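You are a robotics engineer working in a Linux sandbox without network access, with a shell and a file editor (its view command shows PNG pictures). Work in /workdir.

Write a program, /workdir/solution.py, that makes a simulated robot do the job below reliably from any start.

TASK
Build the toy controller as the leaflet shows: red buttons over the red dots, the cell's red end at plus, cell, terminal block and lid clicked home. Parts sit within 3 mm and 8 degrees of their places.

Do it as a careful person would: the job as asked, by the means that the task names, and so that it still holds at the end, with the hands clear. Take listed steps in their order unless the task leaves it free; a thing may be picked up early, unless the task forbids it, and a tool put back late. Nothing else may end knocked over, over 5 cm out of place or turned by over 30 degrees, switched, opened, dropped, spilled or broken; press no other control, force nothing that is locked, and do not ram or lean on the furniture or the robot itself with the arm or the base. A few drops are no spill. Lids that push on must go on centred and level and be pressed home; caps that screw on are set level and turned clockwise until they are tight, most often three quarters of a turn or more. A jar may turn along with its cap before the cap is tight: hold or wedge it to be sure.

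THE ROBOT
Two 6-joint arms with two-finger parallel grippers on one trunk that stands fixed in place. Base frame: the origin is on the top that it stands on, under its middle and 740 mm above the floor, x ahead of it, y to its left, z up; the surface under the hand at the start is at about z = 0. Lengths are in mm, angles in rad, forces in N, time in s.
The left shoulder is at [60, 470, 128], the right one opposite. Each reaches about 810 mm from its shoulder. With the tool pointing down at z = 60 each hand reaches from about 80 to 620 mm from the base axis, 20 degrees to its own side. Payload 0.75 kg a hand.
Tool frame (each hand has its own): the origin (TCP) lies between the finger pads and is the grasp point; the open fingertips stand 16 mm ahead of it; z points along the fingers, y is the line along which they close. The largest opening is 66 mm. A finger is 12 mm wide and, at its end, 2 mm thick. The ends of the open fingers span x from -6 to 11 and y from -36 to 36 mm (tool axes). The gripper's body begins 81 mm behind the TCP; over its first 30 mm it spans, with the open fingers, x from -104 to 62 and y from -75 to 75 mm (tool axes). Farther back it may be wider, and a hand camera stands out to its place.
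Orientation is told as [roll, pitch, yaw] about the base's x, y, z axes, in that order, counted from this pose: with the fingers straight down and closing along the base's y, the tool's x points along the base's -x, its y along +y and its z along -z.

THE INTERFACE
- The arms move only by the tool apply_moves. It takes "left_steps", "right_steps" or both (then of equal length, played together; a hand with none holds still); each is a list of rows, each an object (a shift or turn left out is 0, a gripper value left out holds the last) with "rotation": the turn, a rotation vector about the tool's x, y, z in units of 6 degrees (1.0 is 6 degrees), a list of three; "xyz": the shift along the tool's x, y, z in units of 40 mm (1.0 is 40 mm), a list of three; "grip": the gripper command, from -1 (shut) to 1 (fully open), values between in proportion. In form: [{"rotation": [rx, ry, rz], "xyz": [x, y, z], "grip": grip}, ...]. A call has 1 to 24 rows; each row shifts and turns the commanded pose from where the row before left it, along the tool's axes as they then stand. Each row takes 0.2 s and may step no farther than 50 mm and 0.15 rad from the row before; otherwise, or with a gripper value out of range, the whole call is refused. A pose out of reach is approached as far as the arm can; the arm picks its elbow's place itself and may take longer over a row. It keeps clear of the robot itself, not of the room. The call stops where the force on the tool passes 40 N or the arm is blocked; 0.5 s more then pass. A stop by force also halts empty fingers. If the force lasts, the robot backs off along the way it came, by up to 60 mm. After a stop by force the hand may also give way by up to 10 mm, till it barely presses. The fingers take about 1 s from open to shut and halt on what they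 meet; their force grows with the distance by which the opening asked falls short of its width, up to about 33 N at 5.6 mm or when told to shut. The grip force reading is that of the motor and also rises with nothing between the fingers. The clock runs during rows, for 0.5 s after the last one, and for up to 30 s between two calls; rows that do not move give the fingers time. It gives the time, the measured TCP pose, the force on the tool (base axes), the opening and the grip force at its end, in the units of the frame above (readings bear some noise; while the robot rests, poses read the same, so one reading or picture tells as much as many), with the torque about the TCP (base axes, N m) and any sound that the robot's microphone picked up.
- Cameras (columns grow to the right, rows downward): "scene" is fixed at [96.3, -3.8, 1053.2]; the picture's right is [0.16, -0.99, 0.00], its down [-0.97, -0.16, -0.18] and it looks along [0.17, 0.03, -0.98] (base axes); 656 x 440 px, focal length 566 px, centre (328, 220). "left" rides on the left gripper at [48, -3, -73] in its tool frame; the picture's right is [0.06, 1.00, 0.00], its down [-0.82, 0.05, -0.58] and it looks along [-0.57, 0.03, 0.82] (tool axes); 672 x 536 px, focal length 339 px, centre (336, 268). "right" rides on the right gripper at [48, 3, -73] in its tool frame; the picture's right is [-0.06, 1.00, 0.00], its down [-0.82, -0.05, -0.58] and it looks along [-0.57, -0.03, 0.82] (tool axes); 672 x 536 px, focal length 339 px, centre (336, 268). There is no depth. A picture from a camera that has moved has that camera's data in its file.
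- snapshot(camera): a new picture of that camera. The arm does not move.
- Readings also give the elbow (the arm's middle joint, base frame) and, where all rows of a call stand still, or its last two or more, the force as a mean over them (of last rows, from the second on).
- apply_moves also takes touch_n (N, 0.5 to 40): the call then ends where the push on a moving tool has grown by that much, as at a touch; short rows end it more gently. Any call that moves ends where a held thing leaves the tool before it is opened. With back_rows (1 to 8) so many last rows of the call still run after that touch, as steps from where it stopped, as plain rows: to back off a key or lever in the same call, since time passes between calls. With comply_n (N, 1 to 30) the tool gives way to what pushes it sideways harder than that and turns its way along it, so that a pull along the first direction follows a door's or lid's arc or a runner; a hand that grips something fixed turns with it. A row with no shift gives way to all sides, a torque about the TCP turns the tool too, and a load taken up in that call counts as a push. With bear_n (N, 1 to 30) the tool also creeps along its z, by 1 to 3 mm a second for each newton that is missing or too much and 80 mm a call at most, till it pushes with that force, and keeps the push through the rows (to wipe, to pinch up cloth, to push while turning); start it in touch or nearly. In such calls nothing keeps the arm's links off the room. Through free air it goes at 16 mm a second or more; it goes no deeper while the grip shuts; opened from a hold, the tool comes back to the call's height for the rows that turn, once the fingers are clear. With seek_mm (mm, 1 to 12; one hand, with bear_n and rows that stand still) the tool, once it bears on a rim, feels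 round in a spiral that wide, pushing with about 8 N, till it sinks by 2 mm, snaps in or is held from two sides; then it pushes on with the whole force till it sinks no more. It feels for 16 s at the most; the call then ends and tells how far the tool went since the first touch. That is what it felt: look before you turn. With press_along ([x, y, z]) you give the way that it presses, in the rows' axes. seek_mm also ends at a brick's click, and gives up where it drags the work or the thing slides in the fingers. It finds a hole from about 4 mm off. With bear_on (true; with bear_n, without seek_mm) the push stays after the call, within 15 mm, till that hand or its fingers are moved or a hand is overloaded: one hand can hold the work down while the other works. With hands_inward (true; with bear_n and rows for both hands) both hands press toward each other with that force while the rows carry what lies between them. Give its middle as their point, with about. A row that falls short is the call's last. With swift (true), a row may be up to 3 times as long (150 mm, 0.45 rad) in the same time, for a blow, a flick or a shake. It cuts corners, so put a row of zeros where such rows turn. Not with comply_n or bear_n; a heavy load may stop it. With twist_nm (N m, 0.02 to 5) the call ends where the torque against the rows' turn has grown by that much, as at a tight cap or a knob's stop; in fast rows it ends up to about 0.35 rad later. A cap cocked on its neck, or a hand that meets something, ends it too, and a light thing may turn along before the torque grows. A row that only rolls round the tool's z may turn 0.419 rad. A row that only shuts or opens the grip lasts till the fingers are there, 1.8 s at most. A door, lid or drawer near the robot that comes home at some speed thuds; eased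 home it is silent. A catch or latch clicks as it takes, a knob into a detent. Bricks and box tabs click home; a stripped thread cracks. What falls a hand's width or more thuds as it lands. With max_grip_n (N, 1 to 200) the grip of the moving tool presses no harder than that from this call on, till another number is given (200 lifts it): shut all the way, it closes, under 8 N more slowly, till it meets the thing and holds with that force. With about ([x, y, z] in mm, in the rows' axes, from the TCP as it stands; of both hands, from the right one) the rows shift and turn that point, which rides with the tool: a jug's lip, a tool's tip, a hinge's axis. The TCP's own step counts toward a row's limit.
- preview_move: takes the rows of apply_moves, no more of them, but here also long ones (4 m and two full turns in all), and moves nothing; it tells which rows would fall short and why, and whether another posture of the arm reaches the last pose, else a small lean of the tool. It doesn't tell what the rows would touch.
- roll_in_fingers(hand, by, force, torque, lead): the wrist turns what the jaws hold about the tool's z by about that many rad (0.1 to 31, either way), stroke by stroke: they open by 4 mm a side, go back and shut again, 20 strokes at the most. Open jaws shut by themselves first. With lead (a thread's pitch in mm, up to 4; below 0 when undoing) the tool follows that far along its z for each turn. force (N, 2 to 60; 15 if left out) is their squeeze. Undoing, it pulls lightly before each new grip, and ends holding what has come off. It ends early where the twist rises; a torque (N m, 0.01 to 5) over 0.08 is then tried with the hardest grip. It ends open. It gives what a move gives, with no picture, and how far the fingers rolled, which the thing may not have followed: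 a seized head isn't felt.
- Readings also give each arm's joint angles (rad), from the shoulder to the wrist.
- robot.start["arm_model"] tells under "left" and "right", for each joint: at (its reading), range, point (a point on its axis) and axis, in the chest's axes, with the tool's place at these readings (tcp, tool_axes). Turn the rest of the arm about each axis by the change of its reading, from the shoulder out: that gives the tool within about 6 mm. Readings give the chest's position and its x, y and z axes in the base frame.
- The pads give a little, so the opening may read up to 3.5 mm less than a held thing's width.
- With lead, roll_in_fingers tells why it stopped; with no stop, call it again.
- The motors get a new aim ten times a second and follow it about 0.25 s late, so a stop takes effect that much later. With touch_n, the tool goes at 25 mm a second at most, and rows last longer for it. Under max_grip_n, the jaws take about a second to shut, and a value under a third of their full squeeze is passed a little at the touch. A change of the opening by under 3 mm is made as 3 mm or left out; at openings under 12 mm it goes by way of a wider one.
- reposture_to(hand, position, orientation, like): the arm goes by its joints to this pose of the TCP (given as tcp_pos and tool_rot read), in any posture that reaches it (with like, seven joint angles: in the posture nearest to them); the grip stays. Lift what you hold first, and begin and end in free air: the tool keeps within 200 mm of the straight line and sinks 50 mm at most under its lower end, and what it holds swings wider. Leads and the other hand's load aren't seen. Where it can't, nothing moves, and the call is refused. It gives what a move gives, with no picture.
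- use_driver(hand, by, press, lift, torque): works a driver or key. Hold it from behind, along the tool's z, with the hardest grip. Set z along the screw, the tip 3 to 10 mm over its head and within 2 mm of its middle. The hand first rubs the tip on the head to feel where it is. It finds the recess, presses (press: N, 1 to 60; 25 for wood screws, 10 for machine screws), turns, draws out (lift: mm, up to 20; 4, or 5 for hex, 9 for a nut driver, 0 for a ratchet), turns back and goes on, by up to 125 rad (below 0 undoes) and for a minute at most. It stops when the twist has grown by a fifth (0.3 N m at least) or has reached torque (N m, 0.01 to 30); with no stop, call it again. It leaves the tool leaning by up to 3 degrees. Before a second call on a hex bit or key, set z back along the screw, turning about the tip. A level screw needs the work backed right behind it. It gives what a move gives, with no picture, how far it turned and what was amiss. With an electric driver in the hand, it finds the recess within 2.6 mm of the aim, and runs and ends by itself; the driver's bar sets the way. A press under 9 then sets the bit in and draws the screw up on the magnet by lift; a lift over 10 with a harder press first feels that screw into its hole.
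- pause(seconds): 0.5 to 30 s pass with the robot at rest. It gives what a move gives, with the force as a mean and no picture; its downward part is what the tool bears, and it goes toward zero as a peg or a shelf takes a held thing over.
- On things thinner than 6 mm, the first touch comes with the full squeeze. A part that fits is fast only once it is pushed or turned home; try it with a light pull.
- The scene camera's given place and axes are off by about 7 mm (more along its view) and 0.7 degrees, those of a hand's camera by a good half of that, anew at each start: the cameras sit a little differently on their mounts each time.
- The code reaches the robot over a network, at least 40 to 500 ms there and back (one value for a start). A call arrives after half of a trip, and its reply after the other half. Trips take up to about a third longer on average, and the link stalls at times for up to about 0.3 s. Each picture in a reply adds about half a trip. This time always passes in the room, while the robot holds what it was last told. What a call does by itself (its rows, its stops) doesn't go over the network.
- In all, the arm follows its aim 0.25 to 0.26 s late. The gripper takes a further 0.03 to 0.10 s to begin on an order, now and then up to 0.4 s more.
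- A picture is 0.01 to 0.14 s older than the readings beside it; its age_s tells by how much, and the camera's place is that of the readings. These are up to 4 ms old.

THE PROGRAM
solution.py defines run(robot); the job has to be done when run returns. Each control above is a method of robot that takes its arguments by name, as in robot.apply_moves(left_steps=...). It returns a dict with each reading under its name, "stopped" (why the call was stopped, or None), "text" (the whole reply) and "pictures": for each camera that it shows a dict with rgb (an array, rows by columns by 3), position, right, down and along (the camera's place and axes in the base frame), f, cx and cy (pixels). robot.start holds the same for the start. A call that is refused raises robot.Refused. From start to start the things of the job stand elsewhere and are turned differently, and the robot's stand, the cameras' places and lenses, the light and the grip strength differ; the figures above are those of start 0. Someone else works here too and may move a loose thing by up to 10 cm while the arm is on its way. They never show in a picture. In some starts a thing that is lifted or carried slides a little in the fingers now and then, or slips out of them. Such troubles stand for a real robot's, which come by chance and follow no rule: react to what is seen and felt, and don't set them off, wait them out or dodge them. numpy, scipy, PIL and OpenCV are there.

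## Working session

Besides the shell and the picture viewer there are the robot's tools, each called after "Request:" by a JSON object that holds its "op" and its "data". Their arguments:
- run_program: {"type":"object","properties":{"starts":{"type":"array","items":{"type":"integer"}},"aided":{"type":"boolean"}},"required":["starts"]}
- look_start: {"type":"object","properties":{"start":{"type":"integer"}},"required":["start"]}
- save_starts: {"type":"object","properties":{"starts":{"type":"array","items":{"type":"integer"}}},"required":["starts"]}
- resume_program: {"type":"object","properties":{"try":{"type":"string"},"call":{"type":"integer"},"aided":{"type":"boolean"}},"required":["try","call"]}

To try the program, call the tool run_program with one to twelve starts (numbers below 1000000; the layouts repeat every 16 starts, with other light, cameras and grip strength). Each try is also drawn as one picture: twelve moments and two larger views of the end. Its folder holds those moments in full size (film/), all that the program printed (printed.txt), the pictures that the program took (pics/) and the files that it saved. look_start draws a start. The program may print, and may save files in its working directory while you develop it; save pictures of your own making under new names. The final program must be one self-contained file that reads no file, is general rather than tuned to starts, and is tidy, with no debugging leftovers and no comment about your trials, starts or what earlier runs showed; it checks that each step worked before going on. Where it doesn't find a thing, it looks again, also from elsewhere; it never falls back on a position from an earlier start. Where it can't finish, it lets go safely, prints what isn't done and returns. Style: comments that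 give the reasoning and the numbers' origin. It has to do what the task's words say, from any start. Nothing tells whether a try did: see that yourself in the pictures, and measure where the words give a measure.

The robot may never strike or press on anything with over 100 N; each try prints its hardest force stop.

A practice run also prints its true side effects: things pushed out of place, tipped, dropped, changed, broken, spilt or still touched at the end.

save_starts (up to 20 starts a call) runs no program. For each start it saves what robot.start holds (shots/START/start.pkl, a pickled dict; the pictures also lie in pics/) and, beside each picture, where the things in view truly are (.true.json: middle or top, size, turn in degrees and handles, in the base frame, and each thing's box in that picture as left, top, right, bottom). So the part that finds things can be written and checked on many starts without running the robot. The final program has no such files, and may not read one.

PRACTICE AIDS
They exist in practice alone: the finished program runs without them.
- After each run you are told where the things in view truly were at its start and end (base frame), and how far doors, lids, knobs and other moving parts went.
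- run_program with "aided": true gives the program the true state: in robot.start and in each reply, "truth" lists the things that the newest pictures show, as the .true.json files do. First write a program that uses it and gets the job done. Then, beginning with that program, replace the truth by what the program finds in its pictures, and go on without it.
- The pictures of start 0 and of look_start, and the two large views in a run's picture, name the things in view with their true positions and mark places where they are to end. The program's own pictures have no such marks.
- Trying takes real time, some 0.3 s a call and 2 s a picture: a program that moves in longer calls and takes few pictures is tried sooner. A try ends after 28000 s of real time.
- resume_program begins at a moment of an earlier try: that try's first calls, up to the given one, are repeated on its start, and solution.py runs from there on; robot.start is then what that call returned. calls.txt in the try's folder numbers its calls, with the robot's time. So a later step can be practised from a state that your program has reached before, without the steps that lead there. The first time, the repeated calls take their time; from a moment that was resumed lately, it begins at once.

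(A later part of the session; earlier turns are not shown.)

```bash
cd /workdir && cat src/h_job.py | sed -n 420,540p; cat src/g_plan.py
```

```text
            merit = np.mean([merit_of(part.kind, where, view) for view in views])
            error = difference(nearest_way(part.kind, where, seat), seat)
            note("RESULT", place.name, error * [1, 1, 1, 57, 57, 57], merit, part.clicked)
            # The task allows 3 mm and 8 degrees. A part caught on a lead-in stands 2 mm high or more;
            # one that has yet to click may do so, as long as it lies level.
            high, askew = (place.depth / 2 + 1, 14 * DEG) if place.clicks and part.presses < PRESSES else (1.6, 8 * DEG)
            if merit > 0.4 and (part.clicked or norm(error[:2]) < 2.3 and -2 < error[2] < high and norm(error[3:]) < askew):
                part.place = place
                if part.kind is LID:
                    self.lid = nearest_way(LID, where, LID_SEAT)
            part.where = where
        return not self.open_places(step)

    # ------------------------------------------------------------------------- the whole

    def recover(self, troubles):
        """After trouble: lifts the hand clear, puts down what it still holds, and looks at the spot."""
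        arm = self.working
        if arm is None:
            return
        spot = (arm.tool @ FINGERTIPS)[:3, 3]
        if arm.held and arm.opening < arm.held.width / 3:
            self.scene.missed.append((arm.held.part.kind, spot))
            arm.held = None
        if spot[2] < 80:
            with contextlib.suppress(Trouble):
                self.slide(arm, raised(arm.tool, 40), 10)
        if troubles > 1:
            arm.jump(self.parking(arm))
        if arm.held:
            self.set_aside(arm)
        self.look_at(self.arms, spot * [1, 1, 0] + 15 * UP, 210)

    def advance(self, places, attempt):
        """Does the next thing toward filling one of these places."""
        kind = places[0].kind
        if not self.scene.loose(kind):
            return self.search(kind, attempt + 1)
        plan = self.choose(places)
        part, sight = plan.part, plan.part.wanted_sight()
        note("PLAN", kind.name, part.where[:3, 3], part.where[2, :3], part.merit, plan.arm.side, plan.place and plan.place.name, plan.cost, sight, plan.arm.reply["t"], plan.width, np.arccos(-(plan.goal @ plan.tool)[2, 2]) * 57)
        if sight is not None or not np.isfinite(plan.cost):
            part.inspections += 1
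            return self.look_at(self.arms, part.where[:3, 3], 160, -UP if sight is None else sight, part)
        tool = self.approach(plan)
        if tool is not None:
            self.take(plan, tool)
            if plan.place:
                self.insert(plan)
            else:
                plan.part.failures.clear()
                self.put_down(plan.arm, plan.goal)

    def open_places(self, step):
        return [place for place in step if not any(part.place is place for part in self.scene.parts)]

    def do_step(self, step):
        """Works at one step of the leaflet till it is seen to be done, or the tries are used up."""
        troubles = 0
        for attempt in range(10 * len(step) + 12):
            try:
                if troubles:
                    self.recover(troubles)
                troubles = 0
                if self.open_places(step):
                    self.advance(self.open_places(step), attempt)
                elif self.inspect(step):
                    unheard = [part for part in self.scene.parts
                               if part.place in step and part.place.clicks and not part.clicked and part.presses < PRESSES]
                    if not unheard:
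                        return True
                    self.press(unheard[0])
            except MISHAPS as trouble:
                note("TROUBLE", trouble)
                troubles += 1
        return False

    def work(self):
        for arm in self.arms:
            arm.find_fingertips([self.link.start["pictures"][arm.side]["rgb"]])
            arm.jump(self.parking(arm))
        for arm in self.arms[::-1]:
            self.get_bearings(arm)
            self.survey(arm)
        note("found", [sum(p.kind is kind for p in self.scene.parts) for kind in (CELL, TERMINAL, SWITCH, LID, PAD)])
        for step in STEPS:
            if not self.do_step(step):
                return

    def withdraw(self):
        """Puts down what is still held and takes the hands clear of the work."""
        for troubles in range(3):
            with contextlib.suppress(*MISHAPS):
                if troubles or any(arm.held for arm in self.arms):
                    self.recover(troubles)
                return self.park()

    def undone(self):
        """The places that are empty, or whose parts haven't been heard to click."""
        done = [part.place for part in self.scene.parts if part.place and (part.clicked or not part.place.clicks)]
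        return list(dict.fromkeys(place.name for step in STEPS for place in step if place not in done))


def run(robot):
    job = Job(robot)
    try:
        job.work()
    except MISHAPS as trouble:
        print(f"Stopped: {trouble}.")
    job.withdraw()
    undone = job.undone()
    print("Not done: " + ", ".join(undone) + "." if undone else "The controller is built.")


# ----------------------------------------------------------------------------- room for the hand

def finger_points():
    """Points on both fingers: their place with the jaws shut, and their share of the way out."""
    points = []
    for back in (0, 3, 7, 12, 18, 25, 33, 42, 52, 64, 78):
        x0, x1, thick = finger_section(TIP - back)
        for x, s in itertools.product(np.linspace(x0, x1, 4 if back < 20 else 3), (-1, 1)):
            points += [(x, s * thick, TIP - back, s, 1), (x, s * thick / 2, TIP - back, s, 0.5)]
            if back < 10:
                points.append((x, s * 1.5, TIP - back, s, 0))
    return np.array(points, np.float32)


FINGER_POINTS = finger_points()
# The underside of the gripper's body with the camera, and its sides up toward the wrist.
BODY_POINTS = np.array(
    [(x, y, -81) for x in np.linspace(-104, 30, 9) for y in np.linspace(-75, 75, 9) if x > -50 or abs(y) < 60]
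    + [(x, y, z) for x in (46, 62) for y in (-25, 0, 25) for z in (-78, -111)]
    + [(x, y, z) for x, y in ((-104, 0), (60, 0), (0, -75), (0, 75)) for z in (-111, -150)], np.float32)
GAP = 4.5       # between each open finger and the part; the hand arrives within about 2 mm
TIGHT_GAP = 1.8     # for a part that lies close to something


class Room:
    """Heights of all that the hand must keep clear of, widened for the fingers and for the body."""

    def __init__(self, heights, margin=1):
        self.heights, self.for_fingers, self.for_body = heights, widen(heights, margin), widen(heights, margin + 9)

    def over(self, tools, points, heights):
        placed = points @ tools[:, :3, :3].astype(np.float32).swapaxes(1, 2) + tools[:, None, :3, 3].astype(np.float32)
        return (placed[..., 2] - height_at(heights, placed)).min(1)

    def clearance(self, tools, widths, gap=GAP):
        """How far each tool pose may sink before it touches; the body is given 7 mm more."""
        fingers = np.tile(FINGER_POINTS[:, :3], (len(tools), 1, 1))
        fingers[..., 1] += FINGER_POINTS[:, 3] * (np.reshape(widths, (-1, 1)) / 2 + gap * FINGER_POINTS[:, 4])
        return np.minimum(self.over(tools, fingers, self.for_fingers), self.over(tools, BODY_POINTS, self.for_body) - 7)


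def strain(arm, tools):
    """A cost that grows toward the joints' limits, where the arm is least exact; infinite beyond."""
    q = arm.calibration.rough_joints(tools)
    spare = np.nan_to_num(np.minimum(q - JOINT_LOW, JOINT_HIGH - q), nan=-1)
    cost = np.exp(-abs(spare) / [0.1, 0.1, 0.2, 0.1, 0.05, 0.15]) @ [1, 1, 2, 1, 1, 1]
    straight_wrist = 3 * np.exp(-abs(q[..., 4]) / 0.2)
    return np.where((spare > 0).all(-1), cost + straight_wrist, np.inf)


def raised(tools, by):
    return tools + pose(by * UP) - np.eye(4)


# ----------------------------------------------------------------------------- grasps

class Grasps:
    """The ways to hold a kind of part: tool poses in the part's frame, with widths and costs."""

    def __init__(self, pairs):
        """Each pair of faces is (frame, width, half length, half height); the jaws close along its y."""
        rows = []
        for frame, width, half_x, half_z in pairs:
            face = np.array([(x, 0, z) for x in np.arange(0.5 - half_x, half_x) for z in np.arange(0.5 - half_z, half_z)])
            slides = (0, -0.4 * half_x, 0.4 * half_x) if half_x > 10 else (0,)
            for angle, turn, depth, slide in itertools.product(np.arange(36) * 10 * DEG, (0, np.pi), (-1.5, 0, 1.5, 3, 4.5), slides):
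                tool = pose([slide, 0, 0], ry(angle) @ rz(turn)) @ pose([-TIP_MIDDLE, 0, depth - TIP])
                x, _, z = apply(inverse(tool), face).T
                # The fingers must have a hold even if they come 1.5 mm short.
                held = (z < TIP - 1.5) & (x > finger_section(z)[0]) & (x < finger_section(z)[1])
                if held.sum() >= 15:
                    cost = 22 / held.sum() + 0.05 * abs(face[held, 0].mean()) + 0.03 * abs(slide) + 0.004 * width
                    rows.append((frame @ tool, width, cost))
        self.tools, self.widths, self.costs = (np.array(column) for column in zip(*rows))


ACROSS, LENGTHWISE, FROM_TOP = np.eye(4), pose(axes=rz(QUARTER)), pose(axes=rx(QUARTER))
# Round things touch the fingers along a line, taken as a strip 4 mm wide. No finger goes on a button.
# The cell is held near an end: if that end meets its contact, it has no lever to turn the cell in the fingers.
GRASPS = {SWITCH: Grasps([(ACROSS, 9.7, 14, 8), (LENGTHWISE, 27.8, 5, 8), (shifted(FROM_TOP, [-7, 0, 0]), 15.8, 7, 5)]),
          TERMINAL: Grasps([(ACROSS, 10.8, 11, 7.5), (LENGTHWISE, 21.8, 5.5, 7.5), (FROM_TOP, 14.8, 11, 5.5)]),
          PAD: Grasps([(ACROSS, 13, 11, 4), (LENGTHWISE, 22, 6.5, 4), (shifted(FROM_TOP, -6 * UP), 20, 5, 2)]),
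          CELL: Grasps([(pose([x, 0, 0]), 14, 8, 2) for x in (-15, 15)]),
          LID: Grasps([(pose([0, 0, 7.25], rz(k * 15 * DEG)), 21.8, 2, 7) for k in range(12)])}
HOVER = 45.0
STOP_COST, TIGHT_COST = 1.5, 2.5
# How a part may be put down on the way, and the extra cost where it is apt to topple or roll.
PUT_DOWN = {SWITCH: zip(ON_ANY_FACE, (0, 0, 0, 1, 1)), TERMINAL: zip(ON_ANY_FACE, (0, 0, 0, 1, 1, 0)),
            PAD: [(rx(QUARTER), 0), (rx(-QUARTER), 0), (rx(np.pi), 0), (np.eye(3), 3)], CELL: [(np.eye(3), 3)], LID: []}
PUT_DOWN = {kind: list(ways) for kind, ways in PUT_DOWN.items()}


def grasp_costs(kind, poses, arms, room, tilt_weight, gap=GAP):
    """cost[pose, arm, grasp] of having the hand on a part that lies at one of these poses."""
    grasps = GRASPS[kind]
    costs = np.full((len(poses), len(arms), len(grasps.tools)), np.inf)
    for row, where in zip(costs, poses):
        tools = where @ grasps.tools
        tilt = np.arccos(np.clip(-tools[:, 2, 2], -1, 1))
        few = np.nonzero((tilt < 56 * DEG) & (abs(tools[:, 2, 1]) < 0.65))[0]
        reach = np.array([np.maximum(strain(arm, tools[few]), strain(arm, raised(tools[few], HOVER))) for arm in arms])
        reached = np.isfinite(reach).any(0)
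        few, reach = few[reached], reach[:, reached]
        if len(few):
            clear = room.clearance(tools[few], grasps.widths[few], gap)
            cost = tilt_weight * (tilt[few] / (40 * DEG)) ** 2 + 3 * np.exp(-np.maximum(clear, -5) / 1.2)
            row[:, few] = reach + np.where(clear > -1, cost + 2 * abs(tools[few, 2, 1]), np.inf)
    return costs


def free_spots(room, part):
    """Bare, level spots for putting a part down: some near it, some before the housing for both hands."""
    spots = [(x, -112) for x in range(-105, 106, 35)]
    spots += sorted(itertools.product((-300, -255, -210, -165, 160, 210, 260, 300), (-45, 20, 90, 130)),
                    key=lambda spot: norm(spot - (part.where[:2, 3] + [0, 30]) / 2))
    disc = np.array(list(itertools.product(range(-26, 27, 2), repeat=2)))
    disc = disc[norm(disc) < 27]
    level = [(*spot, height_at(room.heights, np.array(spot))) for spot in spots
             if np.ptp(height_at(room.heights, spot + disc)) < 0.5]
    return [spot for spot in level if spot[1] < MAT_Y[0]] + [spot for spot in level if spot[1] > MAT_Y[0]][:4]


def stops_for(part, room):
    """The poses in which a part may be put down, and their extra costs."""
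    kind = part.kind
    ways = [(pose([x, y, z - (kind.edges @ rest[2]).min()], rz(k * 30 * DEG) @ rest), cost)
            for x, y, z in free_spots(room, part) for rest, cost in PUT_DOWN[kind] for k in range(12)]
    return [stop for stop, _ in ways], np.array([cost for _, cost in ways])


class Plan:
    """The next carry of a part: with which arm and grasp, and to which pose (a place's, or a stop's)."""

    def __init__(self, cost, part, arm, grasp, gap, place, goal):
        self.cost, self.part, self.arm, self.gap, self.place, self.goal = cost, part, arm, gap, place, goal
        self.grasp, self.tool, self.width = grasp, GRASPS[part.kind].tools[grasp], GRASPS[part.kind].widths[grasp]


def plan_carry(part, places, arms, room, with_stops):
    """The cheapest way to any of the places: straight there, or by stops that turn the part or hand it over."""
    kind = part.kind
    goals = [(place, way) for place in places for way in place.ways]
    blocked = room.over(np.array([raised(place.seat, place.depth) for place, _ in goals]), kind.edges, room.heights) < -3
    roomy, tight = (grasp_costs(kind, [part.where], arms, room, 0.3, gap)[0] for gap in (GAP, TIGHT_GAP))
    taking = np.minimum(roomy, tight + TIGHT_COST) + GRASPS[kind].costs + part.grudge(arms)
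    fitting = grasp_costs(kind, [way for _, way in goals], arms, room, 1.2)
    fitting[blocked] = np.inf
    onward, targets = fitting, goals
    stops, extra = stops_for(part, room) if with_stops else ([], None)
    if stops:
        at_stops = grasp_costs(kind, stops, arms, room, 0.3)
        for _ in range(3):
            rest_of_way = (at_stops + GRASPS[kind].costs + onward.min(0)).min((1, 2)) + extra + STOP_COST
            onward = np.concatenate([fitting, at_stops + rest_of_way[:, None, None]])
        targets = goals + [(None, stop) for stop in stops]
    total = taking + onward
    # A part that lies askew in the housing sits in the fingers less surely than one taken from level ground.
    total[:len(goals)] += 4 * (abs(part.where[:2, 3]) < [102, 48]).all()
    target, arm, grasp = np.unravel_index(total.argmin(), total.shape)
    gap = GAP if roomy[arm, grasp] < tight[arm, grasp] + TIGHT_COST else TIGHT_GAP
    return Plan(total.min(), part, arms[arm], grasp, gap, *targets[target])


# ----------------------------------------------------------------------------- the places

class Place:
    """Where a part belongs. Its underside meets the rim `depth` over its seat; it is let go `short` of it."""

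    def __init__(self, name, kind, seat, depth, short=0.0, clicks=False):
        self.name, self.kind, self.seat, self.depth, self.short, self.clicks = name, kind, seat, depth, short, clicks
        self.turns = [np.eye(4)] + [pose(axes=rz(np.pi))] * (kind in (LID, PAD))
        self.ways = [raised(seat, short) @ turn for turn in self.turns]


LID_SEAT = pose([0, 0, WALL_TOP + 2])
BUTTON_TOP = FLOOR + 18.4
SIDES = ["left"] * 4 + ["right"] * 4
SWITCH_PLACES = [Place(f"{side} switch {k % 4 + 1}", SWITCH, arm @ pose([23, 0, FLOOR + 7.9]), POCKET_TOP - FLOOR)
                 for k, (side, arm) in enumerate(zip(SIDES, ARMS_OF_CROSSES))]
PAD_PLACES = [Place(f"{side} key pad {k % 4 + 1}", PAD, arm @ pose([30, 0, BUTTON_TOP + 16], rz(QUARTER)), 9.8, 1.5)
              for k, (side, arm) in enumerate(zip(SIDES, ARMS_OF_CROSSES))]
# The leaflet's steps. The cell is let go early, since the fingers would meet the rails of its holder.
# A step that comes again is checked once more, after the work beside it.
STEPS = [[Place("cell", CELL, pose([0, -24, FLOOR + 7]), 12.6, 3.0, clicks=True)],
         [Place("terminal block", TERMINAL, pose([0, 24, FLOOR + 7.4]), 5.0, clicks=True)],
         SWITCH_PLACES[:4], SWITCH_PLACES[4:], SWITCH_PLACES[:4],
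         [Place("lid", LID, LID_SEAT, LID_HEIGHT - 2, clicks=True)], PAD_PLACES[:4], PAD_PLACES[4:], PAD_PLACES[:4]]
```

```bash
cd /workdir && cat src/e_scene.py
```

```text
# ----------------------------------------------------------------------------- the kinds of part

def edge_points(faces, spacing):
    points = []
    for corners, _, _ in faces:
        for a, b in zip(corners, np.roll(corners, 1, 0)):
            points += list(np.linspace(a, b, int(norm(b - a) / spacing) + 2))
    points = np.array(points)
    return points[np.unique((points / spacing * 2).round(), axis=0, return_index=True)[1]]


QUARTER = np.pi / 2
ON_ANY_FACE = [np.eye(3), rx(QUARTER), rx(-QUARTER), ry(QUARTER), ry(-QUARTER), rx(np.pi)]


class Kind:
    """A kind of part: its shape, the weight of each colour in finding it, the ways it may lie."""

    def __init__(self, name, faces, colours, rests, unseen=()):
        self.name, self.model, self.colours, self.rests = name, Model(faces), colours, rests
        self.colour = next(iter(colours))
        self.solid = faces + list(unseen)
        self.edges = edge_points(self.solid, 5)
        self.radius = norm(self.model.points).max()
        self.weights = np.array([[weight * (material == colour) for colour, weight in colours.items()]
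                                 for material in self.model.materials], np.float32)
        self.resting = np.array([rz(yaw) @ rest for rest in rests for yaw in np.arange(24) * 15 * DEG])


SWITCH = Kind("switch", switch_faces(), {"black": 1, "red": 3}, ON_ANY_FACE[:5] + [rx(np.pi) @ ry(-8 * DEG)])
TERMINAL = Kind("terminal block", terminal_faces(), {"green": 1, "steel": 1.5}, ON_ANY_FACE)
# A pad may also rest on an edge of its cap and the end of its stem.
PAD = Kind("key pad", pad_faces(), {"wood": 1},
           [np.eye(3), rx(QUARTER), ry(QUARTER), rx(np.pi), rx(69 * DEG), ry(63 * DEG)])
LID_HEIGHT = 8.5        # plate and lip
CELL = Kind("cell", cell_faces(), {"blue": 1, "red": 1}, [np.eye(3)])
LID = Kind("lid", lid_faces(), {"wood": 1}, [np.eye(3)], block(None, span(102), span(48), (-LID_HEIGHT, 0)))
COLLARS = DOTS * [1, 1, 0] + 2 * UP
STAND = Model(stand_faces())
PAD_IN_STAND = pose([0, 0, MAT_TOP + 16])
FULL_STAND = Model(stand_faces() + moved(pad_faces(), PAD_IN_STAND))
# For a part that leans on something: every direction of its z, about 22 degrees apart, and every turn.
TUMBLED = np.array([rz(2.4 * k) @ ry(np.arccos(1 - (k + 0.5) / 40)) @ rz(turn)
                    for k in range(80) for turn in np.arange(16) * 22.5 * DEG])


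class Part:
    def __init__(self, kind, where, views=(), merit=1.0):
        self.kind, self.where, self.views, self.merit = kind, where, list(views), merit
        self.place = None       # the place where it is fitted, once it is
        self.on_its_way = False
        self.failures = []      # (arm, tool pose) of each attempt on it that failed
        self.inspections = 0
        self.clicked, self.presses = False, 0

    def best_views(self, *more):
        """Up to three of its views: the nearest, then those that add most by their direction."""
        views = self.views + list(more)
        lines = np.array([view.camera[:3, 3] for view in views]).reshape(-1, 3) - self.where[:3, 3]
        novelty, chosen = np.ones(len(views)), []
        for _ in range(min(3, len(views))):
            k = np.argmax(novelty / norm(lines))
            chosen.append(views[k])
            novelty = np.minimum(novelty, norm(unit(lines) - unit(lines[k])))
        return chosen

    def wanted_sight(self):
        """A direction in which the part should yet be seen before its pose is trusted, or None."""
        if self.kind is LID or self.inspections >= 3:
            return None
        lines = np.array([view.camera[:3, 3] for view in self.views]).reshape(-1, 3) - self.where[:3, 3]
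        if self.kind is TERMINAL:       # only its screws and its holes tell which way round it lies
            for axis in (self.where[:3, 2], -self.where[:3, 1]):
                if not (abs(lines @ axis) / norm(lines) ** 2 > 0.5 / 210).any():
                    return -unit(axis * np.sign(axis[2] + 0.3) * (-1) ** self.inspections * [1, 1, 0] + UP)
        if len(lines) < 2 or self.merit < 0.7:
            sights = np.array([rz(k + 0.4 * self.inspections) @ [0.57, 0, -0.82] for k in range(6)])
            return sights[np.argmin((-unit(lines) @ sights.T).max(0, initial=-1))]
        return None

    def grudge(self, arms):
        """cost[arm, grasp] for being like a grasp that has failed on this part."""
        tools = self.where @ GRASPS[self.kind].tools
        cost = np.full((len(arms), len(tools)), 0.5 * len(self.failures))
        for arm, tool in self.failures:
            cost[arms.index(arm)] += 0.6 * (norm(tools[:, :3, :3] - tool[:3, :3], (1, 2)) < 0.4)
        return cost


# ----------------------------------------------------------------------------- heights

MAP_LOW, MAP_SIZE = np.array([-660, -380]), np.array([1320, 840])      # 1 mm a cell


def stamp(heights, faces, where=np.eye(4)):
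    for corners, normal, _ in moved(faces, where):
        if normal[2] > 0.05:
            cells = np.round((corners[:, :2] - MAP_LOW) * 16).astype(np.int32)
            low, high = np.maximum(cells.min(0) // 16 - 1, 0), cells.max(0) // 16 + 3
            patch = heights[low[1]:high[1], low[0]:high[0]]
            if patch.size:
                face = cv2.fillConvexPoly(np.zeros_like(patch), cells - 16 * low, float(corners[:, 2].max()), shift=4)
                np.maximum(patch, face, out=patch)
    return heights


def height_at(heights, points):
    x, y = (np.clip((points[..., k] + (0.5 - MAP_LOW[k])).astype(np.int32), 0, MAP_SIZE[k] - 1) for k in (0, 1))
    return heights[y, x]


def widen(heights, by):
    return cv2.dilate(heights, cv2.getStructuringElement(cv2.MORPH_ELLIPSE, (2 * by + 1,) * 2))


COARSE_MAP = np.dstack([*np.meshgrid(*(np.arange(1, n, 3) + low for low, n in zip(MAP_LOW, MAP_SIZE))),
                        np.zeros(MAP_SIZE[::-1] // 3)])
LEAFLET_X = np.array([-90, 395])
GROUND = stamp(np.zeros(MAP_SIZE[::-1], np.float32),
               FIXTURES.faces + WALLS.faces + block(None, span(102), span(48), (MAT_TOP, FLOOR)))


# ----------------------------------------------------------------------------- finding parts

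PITCH = 1.1     # mm a pixel of the templates
NEUTRAL = 127   # evidence is kept in bytes; this value speaks neither for a part nor against it


def template(kind, where, camera, window, scale):
    """Weights that reward the part's colours within its outline and its main colour's absence round it."""
    shades = render(kind.model, inverse(camera) @ where, window, scale)[0]
    weights = kind.weights[shades]
    weights[grow(shades, 2) & (shades == 0), 0] = -0.4
    return weights


def patch_round(kind, view, point, radius):
    """The view's evidence for this kind round a point, with the window and scale that it is cut at."""
    scale = apply(inverse(view.camera), point)[2] / FOCAL / PITCH
    half = int(1.25 * radius / PITCH) + 3
    middle = project(view.camera, point)
    to_picture = np.c_[np.eye(2) / scale, middle - (half - 0.5) / scale - 0.5]
    patch = cv2.warpAffine(view.evidence[kind], to_picture, (2 * half, 2 * half),
                           flags=cv2.INTER_LINEAR | cv2.WARP_INVERSE_MAP, borderValue=(NEUTRAL,) * 4)
    patch = patch.reshape(2 * half, 2 * half, -1).astype(np.float32) / NEUTRAL - 1
    return patch, (*(middle - half / scale), *(middle + half / scale)), scale


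def agreement(kind, where, view):
    """The evidence that the view gives for this pose, and the most that it could give."""
    patch, window, scale = patch_round(kind, view, where[:3, 3], kind.radius)
    weights = template(kind, where, view.camera, window, scale)
    return (weights * patch).sum(), abs(weights * patch).sum() + 1


def merit_of(kind, where, view):
    return np.divide(*agreement(kind, where, view))


def misfit(model, where, view, painting="painted"):
    """How unlike the picture the model's painting is (or the bare background, painted in its stead)."""
    shown = imitate(model, where, view, 0.5)
    if shown is None:
        return 2.0
    return np.log(((shown["real"] - shown[painting]) ** 2).sum(-1)[shown["used"]] / 200 + 1).mean()


def guesses(kind, seed, views, rotations, ground, most):
    """The best poses near the seed, of all in which the part, so turned, touches the ground."""
    shifts = np.array(list(itertools.product(np.arange(-12, 13) * 1.3, np.arange(-12, 13) * 1.3, [0])))
    places = np.empty((len(rotations), len(shifts), 3), np.float32)
    for k, axes in enumerate(rotations):
        outline = (kind.edges @ axes.T).astype(np.float32)
        places[k] = seed + shifts
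        places[k, :, 2] = (height_at(ground, places[k, :, None] + outline) - outline[:, 2]).max(1)
    scores = np.zeros(places.shape[:2])
    for view in views:
        _, window, scale = patch_round(kind, view, seed, kind.radius)
        templates = np.array([template(kind, pose(seed, axes), view.camera, window, scale) for axes in rotations])
        patch = patch_round(kind, view, seed, kind.radius + 20)[0]
        slid = np.lib.stride_tricks.sliding_window_view(patch, templates.shape[1:])[:, :, 0]
        maps = np.tensordot(templates, slid, ((1, 2, 3), (2, 3, 4)))
        cells = (project(view.camera, places) - project(view.camera, seed)) * scale + len(slid) // 2
        u, v = np.moveaxis(np.clip(cells.round().astype(int), 0, len(slid) - 1), -1, 0)
        scores += maps[np.arange(len(rotations))[:, None], v, u]
    found = []
    for k in np.argsort(-scores.max(1))[:12 * most]:
        if all(norm(rotvec(rotations[k] @ other[:3, :3].T)) > 0.5 for other in found):
            found.append(pose(places[k, scores[k].argmax()], rotations[k]))
    return found[:most]


def examine(kind, seed, views, ground):
    """The part that explains these views best round the seed."""
    def judged(where, handicap):
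        evidence, most = np.sum([agreement(kind, where, view) for view in views], 0)
        unlike = np.mean([misfit(kind.model, where, view) for view in views])
        return evidence * np.exp(-0.5 * unlike) * handicap, Part(kind, where, views, evidence / most)

    softens = (2, 2, 1.5, 1, 1, 0)
    results = [judged(fit(kind.model, guess, views, [3, 3, 0.05, 0.002, 0.002, 0.2], softens), 1)
               for guess in guesses(kind, seed, views, kind.resting, ground, 4)]
    best = max(results, key=lambda result: result[0])[1]
    uneven = np.ptp(height_at(ground, apply(best.where, 1.4 * kind.edges))) > 2
    if best.merit < (0.9 if uneven else 0.65) and len(views) > 1:
        results += [judged(fit(kind.model, guess, views, [3, 3, 3, 0.2, 0.2, 0.2], (2,) + softens), 0.94)
                    for guess in guesses(kind, best.where[:3, 3], views[:2], TUMBLED[::1 + 15 * (kind is CELL)], ground, 6)]
    return max(results, key=lambda result: result[0])[1]


def blobs(mask, camera, height):
    """Middles and areas (mm2) of a mask's patches, taken to lie at this height."""
    _, _, stats, middles = cv2.connectedComponentsWithStats(mask.astype(np.uint8))
    points = on_plane(camera, middles[1:] + 0.5, height)
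    return points, stats[1:, cv2.CC_STAT_AREA] * (apply(inverse(camera), points)[:, 2] / FOCAL) ** 2


class Scene:
    """What is known of the table: the parts, and how high things stand on it."""

    def __init__(self):
        self.parts = []
        self.missed = []        # (kind, spot) where a part was last known before it went missing
        self.base = NOMINAL_BASE
        self.cloth_votes, self.leaflet_feet = np.zeros((2, *COARSE_MAP.shape[:2])), []

    def note_surroundings(self, view):
        """Off the mat stand a leaflet (white) and cloths (orange, yellow); both are to be kept clear of."""
        seen = view.shows(COARSE_MAP) & (norm(COARSE_MAP - view.camera[:3, 3]) < 420)
        u, v = project(view.camera, COARSE_MAP[seen]).astype(int).T
        self.cloth_votes[:, seen] += [view.likeness["cloth"][v, u] > 0, view.likeness["cloth"][v, u] <= 0]
        white = np.zeros(seen.shape, np.uint8)
        white[seen] = (view.likeness["white"][v, u] > 0) & (COARSE_MAP[seen, 1] > MAT_Y[1] + 8)
        first = white.argmax(0)
        # A column's first white cell is the leaflet's foot only if the bare table before it is seen.
        columns = np.nonzero(white.any(0) & seen[first - 3, np.arange(len(first))])[0]
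        self.leaflet_feet += [y for x, y, _ in COARSE_MAP[first[columns], columns] if y < 300 and x < LEAFLET_X[1]]

    def far_edge(self, x):
        """Where the open table ends. Till the leaflet is seen, it may stand right behind the mat."""
        if not LEAFLET_X[0] < x < LEAFLET_X[1]:
            return MAT_Y[1] + 90
        return np.percentile(self.leaflet_feet, 25) - 7 if len(self.leaflet_feet) > 30 else MAT_Y[1] + 15

    def surroundings(self):
        cloth = cv2.morphologyEx((self.cloth_votes[0] > 3 * self.cloth_votes[1]).view(np.uint8), cv2.MORPH_CLOSE, np.ones((7, 7)))
        cloth = cv2.resize(cloth, MAP_SIZE.tolist(), interpolation=cv2.INTER_NEAREST)
        heights = np.clip(1.5 * (cv2.distanceTransform(cloth, cv2.DIST_L2, 3) - 3), 0, 60)
        # The leaflet is an A3 sheet that leans back by 30 degrees.
        sheet = np.clip(1.75 * (np.arange(MAP_SIZE[1]) + MAP_LOW[1] - self.far_edge(0)), 0, 270)
        behind = slice(*(LEAFLET_X - MAP_LOW[0]))
        heights[:, behind] = np.maximum(heights[:, behind], sheet[:, None])
        # The camera's post and the arms' feet, with the berth that the robot itself gives them.
        for middle, radius, height in [(np.zeros(3), 50, 400)] + [(shoulder, *size) for shoulder in SHOULDER.values()
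                                                                  for size in ((118, 95), (70, 140))]:
            cv2.circle(heights, (apply(self.base, middle)[:2] - MAP_LOW).astype(int).tolist(), radius, height, -1)
        return heights

    def heights(self, but=None):
        heights = np.maximum(GROUND, self.surroundings())
        for part in self.parts:
            if part is not but:
                stamp(heights, part.kind.solid, part.where)
        return heights

    def loose(self, kind):
        return [part for part in self.parts if part.kind is kind and part.place is None]

    def ground(self):
        heights = GROUND.copy()
        for part in self.parts:
            if part.place is not None or part.kind is LID:
                stamp(heights, part.kind.solid, part.where)
        return heights

    def weigh(self, view):
        """Gives the view its evidence for each kind; what is fixed or fitted speaks for no loose part."""
        materials = np.array(FIXTURES.materials)
        explained = {colour: (materials == colour)[view.fixtures[0]] for colour in view.likeness}
        view.evidence = {}
        for kind in (LID, CELL, TERMINAL, SWITCH, PAD):
            evidence = np.dstack([np.minimum(view.likeness[colour], ~grow(explained[colour], 2)) * view.usable
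                                  for colour in kind.colours])
            view.evidence[kind] = np.round(NEUTRAL * (evidence + 1)).astype(np.uint8)
            if kind is LID:
                for part in self.parts:
                    if part.place is not None or part.kind is LID:
                        for colour in part.kind.colours:
                            explained[colour] |= silhouette(part.kind.model, part.where, view.camera)

    def find_lid(self, view, focus):
        """The lid is see-through; it is found by the pattern of its eight collars."""
        for lid in self.loose(LID):
            seen = view.shows(apply(lid.where, COLLARS)).sum() * (norm((lid.where - view.camera)[:3, 3]) < 330)
            if seen < 5 and lid is not focus:
                return
            self.parts.remove(lid)
            where = fit(LID.model, lid.where, [view], [3, 3, 1, 0.01, 0.01, 0.05], (3, 2, 2, 1, 1, 0))
            if merit_of(LID, where, view) > 0.4:
                self.parts.append(Part(LID, where, [view]))
                self.parts[-1].failures = lid.failures
                return
            self.missed.append((LID, lid.where[:3, 3]))
        points, areas = blobs(view.likeness["wood"] * view.usable > 0, view.camera, MAT_TOP + LID_HEIGHT + 1)
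        points = points[(areas > 40) & (areas < 230) & (points[:, 1] < 290) & (norm(points - view.camera[:3, 3]) < 380)]
        best = 4.3, None
        for yaw in np.arange(-60, 60) * 1.5 * DEG:
            middles = (points[:, None] - COLLARS @ rz(yaw).T).reshape(-1, 3)
            votes = np.exp(-(norm(middles[:, None] - middles) / 4) ** 4).sum(1)
            if len(votes) and votes.max() > best[0]:
                best = votes.max(), pose([*middles[votes.argmax(), :2], MAT_TOP + LID_HEIGHT], rz(yaw))
        if best[1] is not None:
            where = fit(LID.model, best[1], [view], [3, 3, 0.3, 0.003, 0.003, 0.05])
            if merit_of(LID, where, view) > 0.4:
                self.parts.append(Part(LID, where, [view]))

    def update(self, view, focus=None):
        """Checks the known parts against a new view and looks for others; `focus` is examined afresh."""
        self.weigh(view)
        if not any(part.kind is LID and part.place is not None for part in self.parts):
            self.find_lid(view, focus)
            self.weigh(view)
        self.note_surroundings(view)
        ground = self.ground()
        for kind in (CELL, TERMINAL, SWITCH, PAD):
            self.update_kind(kind, view, ground, focus)
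        del view.likeness       # views are kept, and this is most of their bulk

    def update_kind(self, kind, view, ground, focus):
        def plain(where):
            return norm(where[:3, 3] - view.camera[:3, 3]) < 330 and view.shows(apply(where, kind.edges)).mean() > 0.85

        def in_reach(point):
            return plain(pose(point + 10 * UP)) or any(norm((old.where[:3, 3] - point)[:2]) < 15 for old in earlier)

        def add(part):
            for old in self.loose(kind) + earlier:
                if norm((old.where - part.where)[:2, 3]) < 9:
                    part.failures, part.on_its_way, part.inspections = old.failures, old.on_its_way, old.inspections
                    if old in self.parts:
                        self.parts.remove(old)
            self.parts.append(part)

        earlier = []
        for part in self.loose(kind):
            if plain(part.where) or part is focus and view.shows(apply(part.where, kind.edges)).mean() > 0.5:
                if merit_of(kind, part.where, view) < 0.7 or part is focus:
                    self.parts.remove(part)
                    earlier.append(part)
                else:
                    part.views = part.best_views(view)
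        if kind is PAD:
            for stand in STANDS:
                if plain(stand @ PAD_IN_STAND) and misfit(FULL_STAND, stand, view) < 0.7 * misfit(STAND, stand, view):
                    add(Part(PAD, stand @ PAD_IN_STAND, [view]))
        left = (view.evidence[kind][..., :1 + (kind is not TERMINAL)] > NEUTRAL).any(-1)
        for part in self.loose(kind):
            left &= ~grow(silhouette(kind.model, part.where, view.camera), 4)
        tried = []
        while True:
            points, areas = blobs(cv2.morphologyEx(left.view(np.uint8), cv2.MORPH_OPEN, np.ones((4, 4))), view.camera, 17)
            seeds = [point for point, area in zip(points, areas) if 70 < area < 2000 and abs(point[0]) < 425
                     and -190 < point[1] < self.far_edge(point[0]) and in_reach(point) and all(norm(point - t) > 3 for t in tried)]
            if not seeds:
                break
            tried.append(seeds[0])
            nearby = [old for old in earlier if norm((old.where[:3, 3] - seeds[0])[:2]) < 22]
            for views in [[view] + old.best_views() for old in nearby if old.views][:1] + [[view]]:
                part = examine(kind, seeds[0], views, ground)
                stands_out = misfit(kind.model, part.where, view, "background") - misfit(kind.model, part.where, view)
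                if part.merit > 0.5 and stands_out > 0.3:
                    add(part)
                    left &= ~grow(silhouette(kind.model, part.where, view.camera), 4)
                    break
        self.missed += [(kind, old.where[:3, 3]) for old in earlier
                        if all(norm((old.where - part.where)[:2, 3]) > 22 for part in self.loose(kind))]
```

```bash
cd /workdir && cat src/f_arm.py src/d_calibration.py
```

```text
# ----------------------------------------------------------------------------- one arm

class Trouble(Exception):
    """A step went wrong; the job looks again and takes that step afresh."""


# A picture that makes no sense ends in one of the numerical errors, and is dealt with in the same way.
MISHAPS = Trouble, ValueError, np.linalg.LinAlgError


def between(a, b, share):
    return nudged(a, share * difference(b, a))


def rows_needed(a, b, mm, rad):
    step = difference(b, a)
    return max(1, int(np.ceil(max(norm(step[:3]) / mm, norm(step[3:]) / rad))))


class Link:
    """The robot's controls, with refusals turned into trouble and the clicks that it hears counted."""

    def __init__(self, robot):
        self.robot, self.start, self.clicks = robot, robot.start, 0

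    def call(self, control, **arguments):
        try:
            reply = getattr(self.robot, control)(**arguments)
        except self.robot.Refused as refusal:
            raise Trouble(f"the robot refused a move: {refusal}") from None
        self.clicks += any(sound in str(reply.get("heard")) for sound in ("snap", "click"))
        return reply


# How far each joint's aim must lie beyond its reading for each N mm that it is to press with (rad).
JOINT_GIVE = np.array([10, 4.3, 4.3, 12, 10, 45]) / 1e6


class Arm:
    """Moves one hand to true poses, allowing for its joints' friction, and takes its pictures."""

    def __init__(self, link, side):
        self.link, self.side = link, side
        self.calibration = Calibration(side)
        self.gains = np.ones(3, np.float32)
        self.held = None
        self.read(link.start)
        self.aim, self.heading, self.in_step = self.q, np.zeros(6), False
        # Each joint comes to rest off its aim by: bias + give * load - friction * way it last went.
        self.lag_terms = np.c_[[0, 1, 1.5, 0, 0, 0], [0, 2.5, 2.4, 0, 2.3, 0], [5, 11, 8.8, 2.2, 3, 4.8]] / 1000
        self.lag_doubt = np.array([np.diag([0.003, 0.001, 0.3 * friction]) ** 2 for friction in self.lag_terms[:, 2]])

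    def read(self, reply):
        """The joint angles and the tool's pose are read with independent noise, so both are used."""
        axes = Rotation.from_euler("xyz", reply[f"{self.side}_tool_rot"]).as_matrix() @ FINGERS_DOWN
        angles = np.delete(reply[f"{self.side}_joint angles"], 2) * JOINT_SIGN[self.side]
        other = solve_joints(self.side, pose(reply[f"{self.side}_tcp_pos"], axes))
        self.q = self.reading = np.where(abs(other - angles) < 0.01, (angles + other) / 2, angles)
        self.opening, self.reply = reply[f"{self.side}_opening"], reply

    @property
    def tool(self):
        return self.calibration.tool(self.q)

    def lag_features(self, q, heading):
        return np.c_[np.ones(6), joint_loads(self.side, q), -heading]

    def lag(self, q, heading):
        return (self.lag_terms * self.lag_features(q, heading)).sum(1)

    def learn_lag(self, joints):
        features, surprise = self.lag_features(self.q, self.heading), self.q - self.aim - self.lag(self.q, self.heading)
        for j in np.nonzero(joints)[0]:
            spread = self.lag_doubt[j] @ features[j]
            gain = spread / (features[j] @ spread + 0.002 ** 2)
            self.lag_terms[j] += gain * surprise[j]
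            self.lag_doubt[j] -= np.outer(gain, spread)

    def jump(self, q):
        """Goes to an absolute aim, which also tells us again what the robot's own aim is."""
        heading = np.sign(q - self.q)
        aim = q - self.lag(q, heading)
        T = chain(self.side, aim)[0]
        self.read(self.link.call(
            "reposture_to", hand=self.side, position=T[:3, 3].tolist(), like=np.insert(aim * JOINT_SIGN[self.side], 2, 0).tolist(),
            orientation=Rotation.from_matrix(T[:3, :3] @ FINGERS_DOWN).as_euler("xyz").tolist()))
        self.aim, self.heading, self.in_step = aim, heading, not self.reply["stopped"]

    def play(self, aims, opening=None):
        """Sends the rows that lead from the present aim through these. Gives why they stopped short, or None."""
        rows, corners = [], [chain(self.side, aim)[0] for aim in [self.aim] + aims]
        for a, b in zip(corners, corners[1:]):
            n = rows_needed(a, b, 49, 0.148)
            for k in range(n):
                step = inverse(between(a, b, k / n)) @ between(a, b, (k + 1) / n)
                rows.append({"xyz": (step[:3, 3] / 40).tolist(), "rotation": (rotvec(step[:3, :3]) / (6 * DEG)).tolist()})
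        if opening is not None:
            rows[0]["grip"] = grip_value(opening)
        for k in range(0, len(rows), 24):
            self.read(self.link.call("apply_moves", **{f"{self.side}_steps": rows[k:k + 24]}))
            short = [words for words in ("out of reach", "would meet") if words in self.reply["text"]]
            if self.reply["stopped"] or short:
                self.aim, self.heading, self.in_step = self.q, np.zeros(6), False
                return self.reply["stopped"] or short[0]
        self.aim = aims[-1]
        return None

    def follow(self, goals, opening=None, onward=False, free=True):
        """Passes through these joint readings, one a row. Gives why it stopped short, or None.

        `onward` is for a short move that goes on from the last one, and `free` for one that touches nothing.
        """
        if not self.in_step:
            with contextlib.suppress(Trouble):
                self.jump(self.q)
        start, q, heading, aims = self.q, self.q, self.heading, []
        # What the lag's model missed stays much the same while a joint goes on a little the same way.
        unexplained = onward * (start - self.aim - self.lag(start, heading))
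        for goal in goals:
            moves = abs(goal - q) > 0.0007
            heading, q = np.where(moves, np.sign(goal - q), heading), np.where(moves, goal, q)
            unexplained = unexplained * (heading == self.heading)
            aims.append(q - self.lag(q, heading) - unexplained * np.exp(-((q - start) / 0.1) ** 2))
        why = self.play(aims, opening)
        if not why:
            self.heading = heading
            if self.in_step and free:
                self.learn_lag((abs(q - start) > 0.01) & (abs(self.q - q) < 0.02))
        return why

    def bear(self, point, forces):
        """Presses at a point with these forces (N), one a row, and lets up again.

        The soft joints act as springs, so an aim beyond the touch sets the force and its direction.
        The robot's own bear_n only sets the downward part, and shoves sideways half as hard.
        """
        _, axes, at = chain(self.side, self.q)
        base = self.calibration.base
        bends = JOINT_GIVE * (np.array(forces) @ base[:3, :3] @ np.cross(axes, apply(inverse(base), point) - at).T)
        friction = self.lag_terms[:, 2] * (np.clip(bends / 0.002, -1, 1) - self.heading)
        start = self.aim
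        if not self.play(list(start + bends + friction)):
            self.play([start])

    def joints(self, tool):
        q = self.calibration.joints(tool)
        if np.isnan(q).any():
            raise Trouble("a pose is out of reach")
        return q

    def straight(self, start, goal, mm):
        n = rows_needed(start, goal, mm, 0.11)
        return [self.joints(between(start, goal, (k + 1) / n)) for k in range(n)]

    def grip(self, opening):
        self.read(self.link.call("apply_moves", **{f"{self.side}_steps": [{"grip": grip_value(opening)}]}))

    def find_fingertips(self, pictures):
        """Corrects the camera's mount. In the mean of several pictures only the fingers stay sharp."""
        nominal = NOMINAL_EYE[self.side]
        self.calibration.mount = shifted(nominal, -fingertip_shift(np.mean(pictures, 0, np.float32), nominal))
        self.calibration.set(self.calibration.errors)

    def look(self):
        picture = self.link.call("snapshot", camera=self.side)["pictures"][self.side]
        told = solve_joints(self.side, pose(picture["position"], np.c_[picture["right"], picture["down"], picture["along"]])
                            @ inverse(NOMINAL_EYE[self.side]))
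        reading = np.where(abs(told - self.reading) < 0.01, (told + self.reading) / 2, self.reading)
        rgb = np.asarray(picture["rgb"], np.float32)
        camera, doubt = self.calibration.predict(reading)
        fingers = render(Model(finger_faces(self.opening, 85)), inverse(self.calibration.eye))[0] > 0
        usable = ~grow(fingers, 4)
        mat = bare_mat(rgb, ~grow(fingers, 10), camera, min(doubt, 30))
        if mat.sum() > 4000:
            self.gains = MAT_COLOUR / np.maximum(np.median(rgb[mat], 0), 10)
        found = camera_from_grid(rgb, ~grow(~mat, 3), camera, doubt > 2)
        rgb, self.q = rgb * self.gains, reading
        if found:
            measured, covariance = found
            if doubt > 4:
                shift = squares_off(rgb, measured)
            else:
                shift = np.round((camera[:3, 3] - measured[:3, 3]) / GRID_PITCH) * GRID_PITCH * [1, 1, 0]
            if shift is not None and norm(measured[:3, 3] + shift - camera[:3, 3]) < 5 + 3 * doubt:
                self.calibration.learn(reading, shifted(measured, shift), covariance)
                camera = self.calibration.weighed(reading, shifted(measured, shift), covariance)
                self.q = self.joints(camera @ inverse(self.calibration.eye))
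        view = View(camera, rgb, usable)
        view.doubt = self.calibration.predict(reading)[1]
        return view


def grip_value(opening):
    return float(np.clip(2 * opening / WIDE_OPEN - 1, -1, 1))


# ----------------------------------------------------------------------------- calibration

# The hand cameras' nominal places on the tools, as the start's readings give them.
NOMINAL_EYE = {"left": pose([47.78, -2.59, -73.84], Rotation.from_matrix(
                   [[0.0607, -0.8166, -0.574], [0.9982, 0.0498, 0.0346], [0.0003, -0.5751, 0.8181]]).as_matrix()),
               "right": pose([47.68, 2.74, -73.41], Rotation.from_matrix(
                   [[-0.0589, -0.8167, -0.574], [0.9983, -0.0483, -0.0337], [-0.0002, -0.575, 0.8181]]).as_matrix())}
# The robot faces the mat from about 290 mm; the pictures settle where it really stands.
NOMINAL_BASE = pose([-40, -290, 0], rz(np.pi / 2))


def cross_matrix(v):
    return np.cross(np.eye(3), v)


def fingertip_shift(rgb, eye):
    """How far the open fingertips lie from where the camera at `eye` expects them (tool axes)."""
    light = np.log(blur(rgb.sum(2), 1) + 12)
    ends = []
    for s in (-1, 1):
        def corner(back, side, thick):
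            section = finger_section(TIP - back)
            return section[side], s * (WIDE_OPEN / 2 + thick * section[2]), TIP - back
        # The three edges that form each fingertip's outline.
        ends += [(corner(0, 0, 0), corner(0, 1, 0)), (corner(0, 0, 0), corner(20, 0, 0)),
                 (corner(0, 1, 1), corner(20, 1, 1))]
    ends = np.repeat(np.array(ends), 8, 0)
    points = ends[:, 0] + np.tile(np.linspace(0.15, 0.85, 8), 6)[:, None] * (ends[:, 1] - ends[:, 0])
    across = (project(eye, ends[:, 1]) - project(eye, ends[:, 0]))[:, ::-1] * [1, -1]
    core = project(eye, points * [0, 1.05, 0] + [TIP_MIDDLE, 0, TIP - 10])
    outward = across * (np.sign(((project(eye, points) - core) * across).sum(1)) / norm(across))[:, None]

    def sample(pixels):
        return cv2.remap(light, (pixels - 0.5).astype(np.float32), None, cv2.INTER_LINEAR)

    best = np.zeros(3)
    for step, n in ((0.8, 15), (0.2, 6), (0.05, 5)):
        shifts = best + step * np.array(list(itertools.product(range(-n, n + 1), repeat=3)))
        pixels, gap = project(eye, points + shifts[:, None]), outward * max(1, 2 * step)
        best = shifts[np.argmax(np.tanh((sample(pixels + gap) - sample(pixels - gap)) / 0.6).sum(1))]
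    return best


class Calibration:
    """Where a tool and its camera truly are for given joint readings, learnt from all its pictures.

    The unknowns are the joints' zeros, their give per N m, the base's pose and the camera's mount.
    """
    SPREAD = np.r_[0.006, 0.01, 0.01, 0.05, 0.05, 0.05, [0.001] * 3, [0.005] * 3,
                   60, 30, 4, 0.01, 0.01, 0.06, 0.4, 0.4, 0.6, [0.007] * 3]
    READING_NOISE = 0.0007

    def __init__(self, side):
        self.side, self.sightings = side, []
        self.mount = NOMINAL_EYE[side]
        self.set(np.zeros(24))
        self.covariance = np.diag(self.SPREAD ** 2)

    def set(self, errors):
        self.errors = errors
        self.base = nudged(NOMINAL_BASE, errors[12:18])
        self.eye = nudged(np.eye(4), errors[18:]) @ self.mount

    def joint_errors(self, q):
        return self.errors[:6] + self.errors[6:12] * joint_loads(self.side, q)

    def tool(self, q):
        return self.base @ chain(self.side, q + self.joint_errors(q))[0]

    def rough_joints(self, tools):
        """Readings for many tool poses at once, leaving out the slight give of the joints."""
        return solve_joints(self.side, inverse(self.base) @ tools) - self.errors[:6]

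    def joints(self, tool):
        q = self.rough_joints(tool)
        return q - self.errors[6:12] * joint_loads(self.side, q)

    def linearised(self, q):
        """The camera's pose, and the nudge that each unknown gives it."""
        loads = joint_loads(self.side, q)
        tool, axes, at = chain(self.side, q + self.errors[:6] + self.errors[6:12] * loads)
        tool, axes, at = self.base @ tool, axes @ self.base[:3, :3].T, apply(self.base, at)
        camera = tool @ self.eye
        by_joints = np.vstack([np.cross(axes, camera[:3, 3] - at).T, axes.T])
        by_base, by_mount = np.eye(6), np.eye(6)
        by_base[:3, 3:] = -cross_matrix(camera[:3, 3] - self.base[:3, 3])
        by_mount[:3, 3:] = -cross_matrix(self.eye[:3, 3])
        return camera, np.hstack([by_joints, by_joints * loads, by_base, np.kron(np.eye(2), tool[:3, :3]) @ by_mount])

    def predict(self, q):
        """The camera's pose and how uncertain its place is (mm)."""
        camera, J = self.linearised(q)
        return camera, np.sqrt(np.trace(J[:3] @ self.covariance @ J[:3].T))

    def weighed(self, q, camera, covariance):
        """The pose between a sighted one and the predicted one. A small patch of grid leaves much open."""
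        expected, J = self.linearised(q)
        spread = self.READING_NOISE ** 2 * J[:, :6] @ J[:, :6].T + np.diag([0.3] * 3 + [0.0015] * 3) ** 2
        return nudged(expected, spread @ np.linalg.solve(spread + covariance, difference(camera, expected)))

    def learn(self, q, camera, covariance):
        self.sightings.append((q, camera, covariance + np.diag([0.1] * 3 + [0.0004] * 3) ** 2))
        early = len(self.sightings) < 8
        for _ in range(4 if early else 1):
            H = np.diag(self.SPREAD ** -2)
            g = -H @ self.errors
            for q, camera, covariance in self.sightings:
                expected, J = self.linearised(q)
                weight = np.linalg.inv(covariance + self.READING_NOISE ** 2 * J[:, :6] @ J[:, :6].T)
                miss = difference(camera, expected)
                if not early:       # a stray sighting must not spoil the rest
                    weight = weight / (1 + miss @ weight @ miss / 60)
                H, g = H + J.T @ weight @ J, g + J.T @ weight @ miss
            self.covariance = np.linalg.inv(H)
            self.set(self.errors + self.covariance @ g)


def squares_off(rgb, camera):
    """By how many whole squares the camera is misplaced, going by the housing's red dots."""
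    red = (rgb[..., 0] > 1.55 * rgb[..., 1]) & (rgb[..., 0] > 1.4 * rgb[..., 2]) & (rgb[..., 0] > 50)
    _, _, stats, middles = cv2.connectedComponentsWithStats(red.view(np.uint8))
    middles = middles[1:][stats[1:, cv2.CC_STAT_AREA] >= 8]
    if len(middles) < 4:
        return None
    gaps = (DOTS[:, None] - on_plane(camera, middles + 0.5, FLOOR)).reshape(-1, 3)
    squares = np.round(gaps / GRID_PITCH) * GRID_PITCH + 0.0
    shifts, votes = np.unique(squares[norm(gaps - squares) < 2], axis=0, return_counts=True)
    return shifts[np.argmax(votes)] if len(votes) and votes.max() >= 4 else None
```

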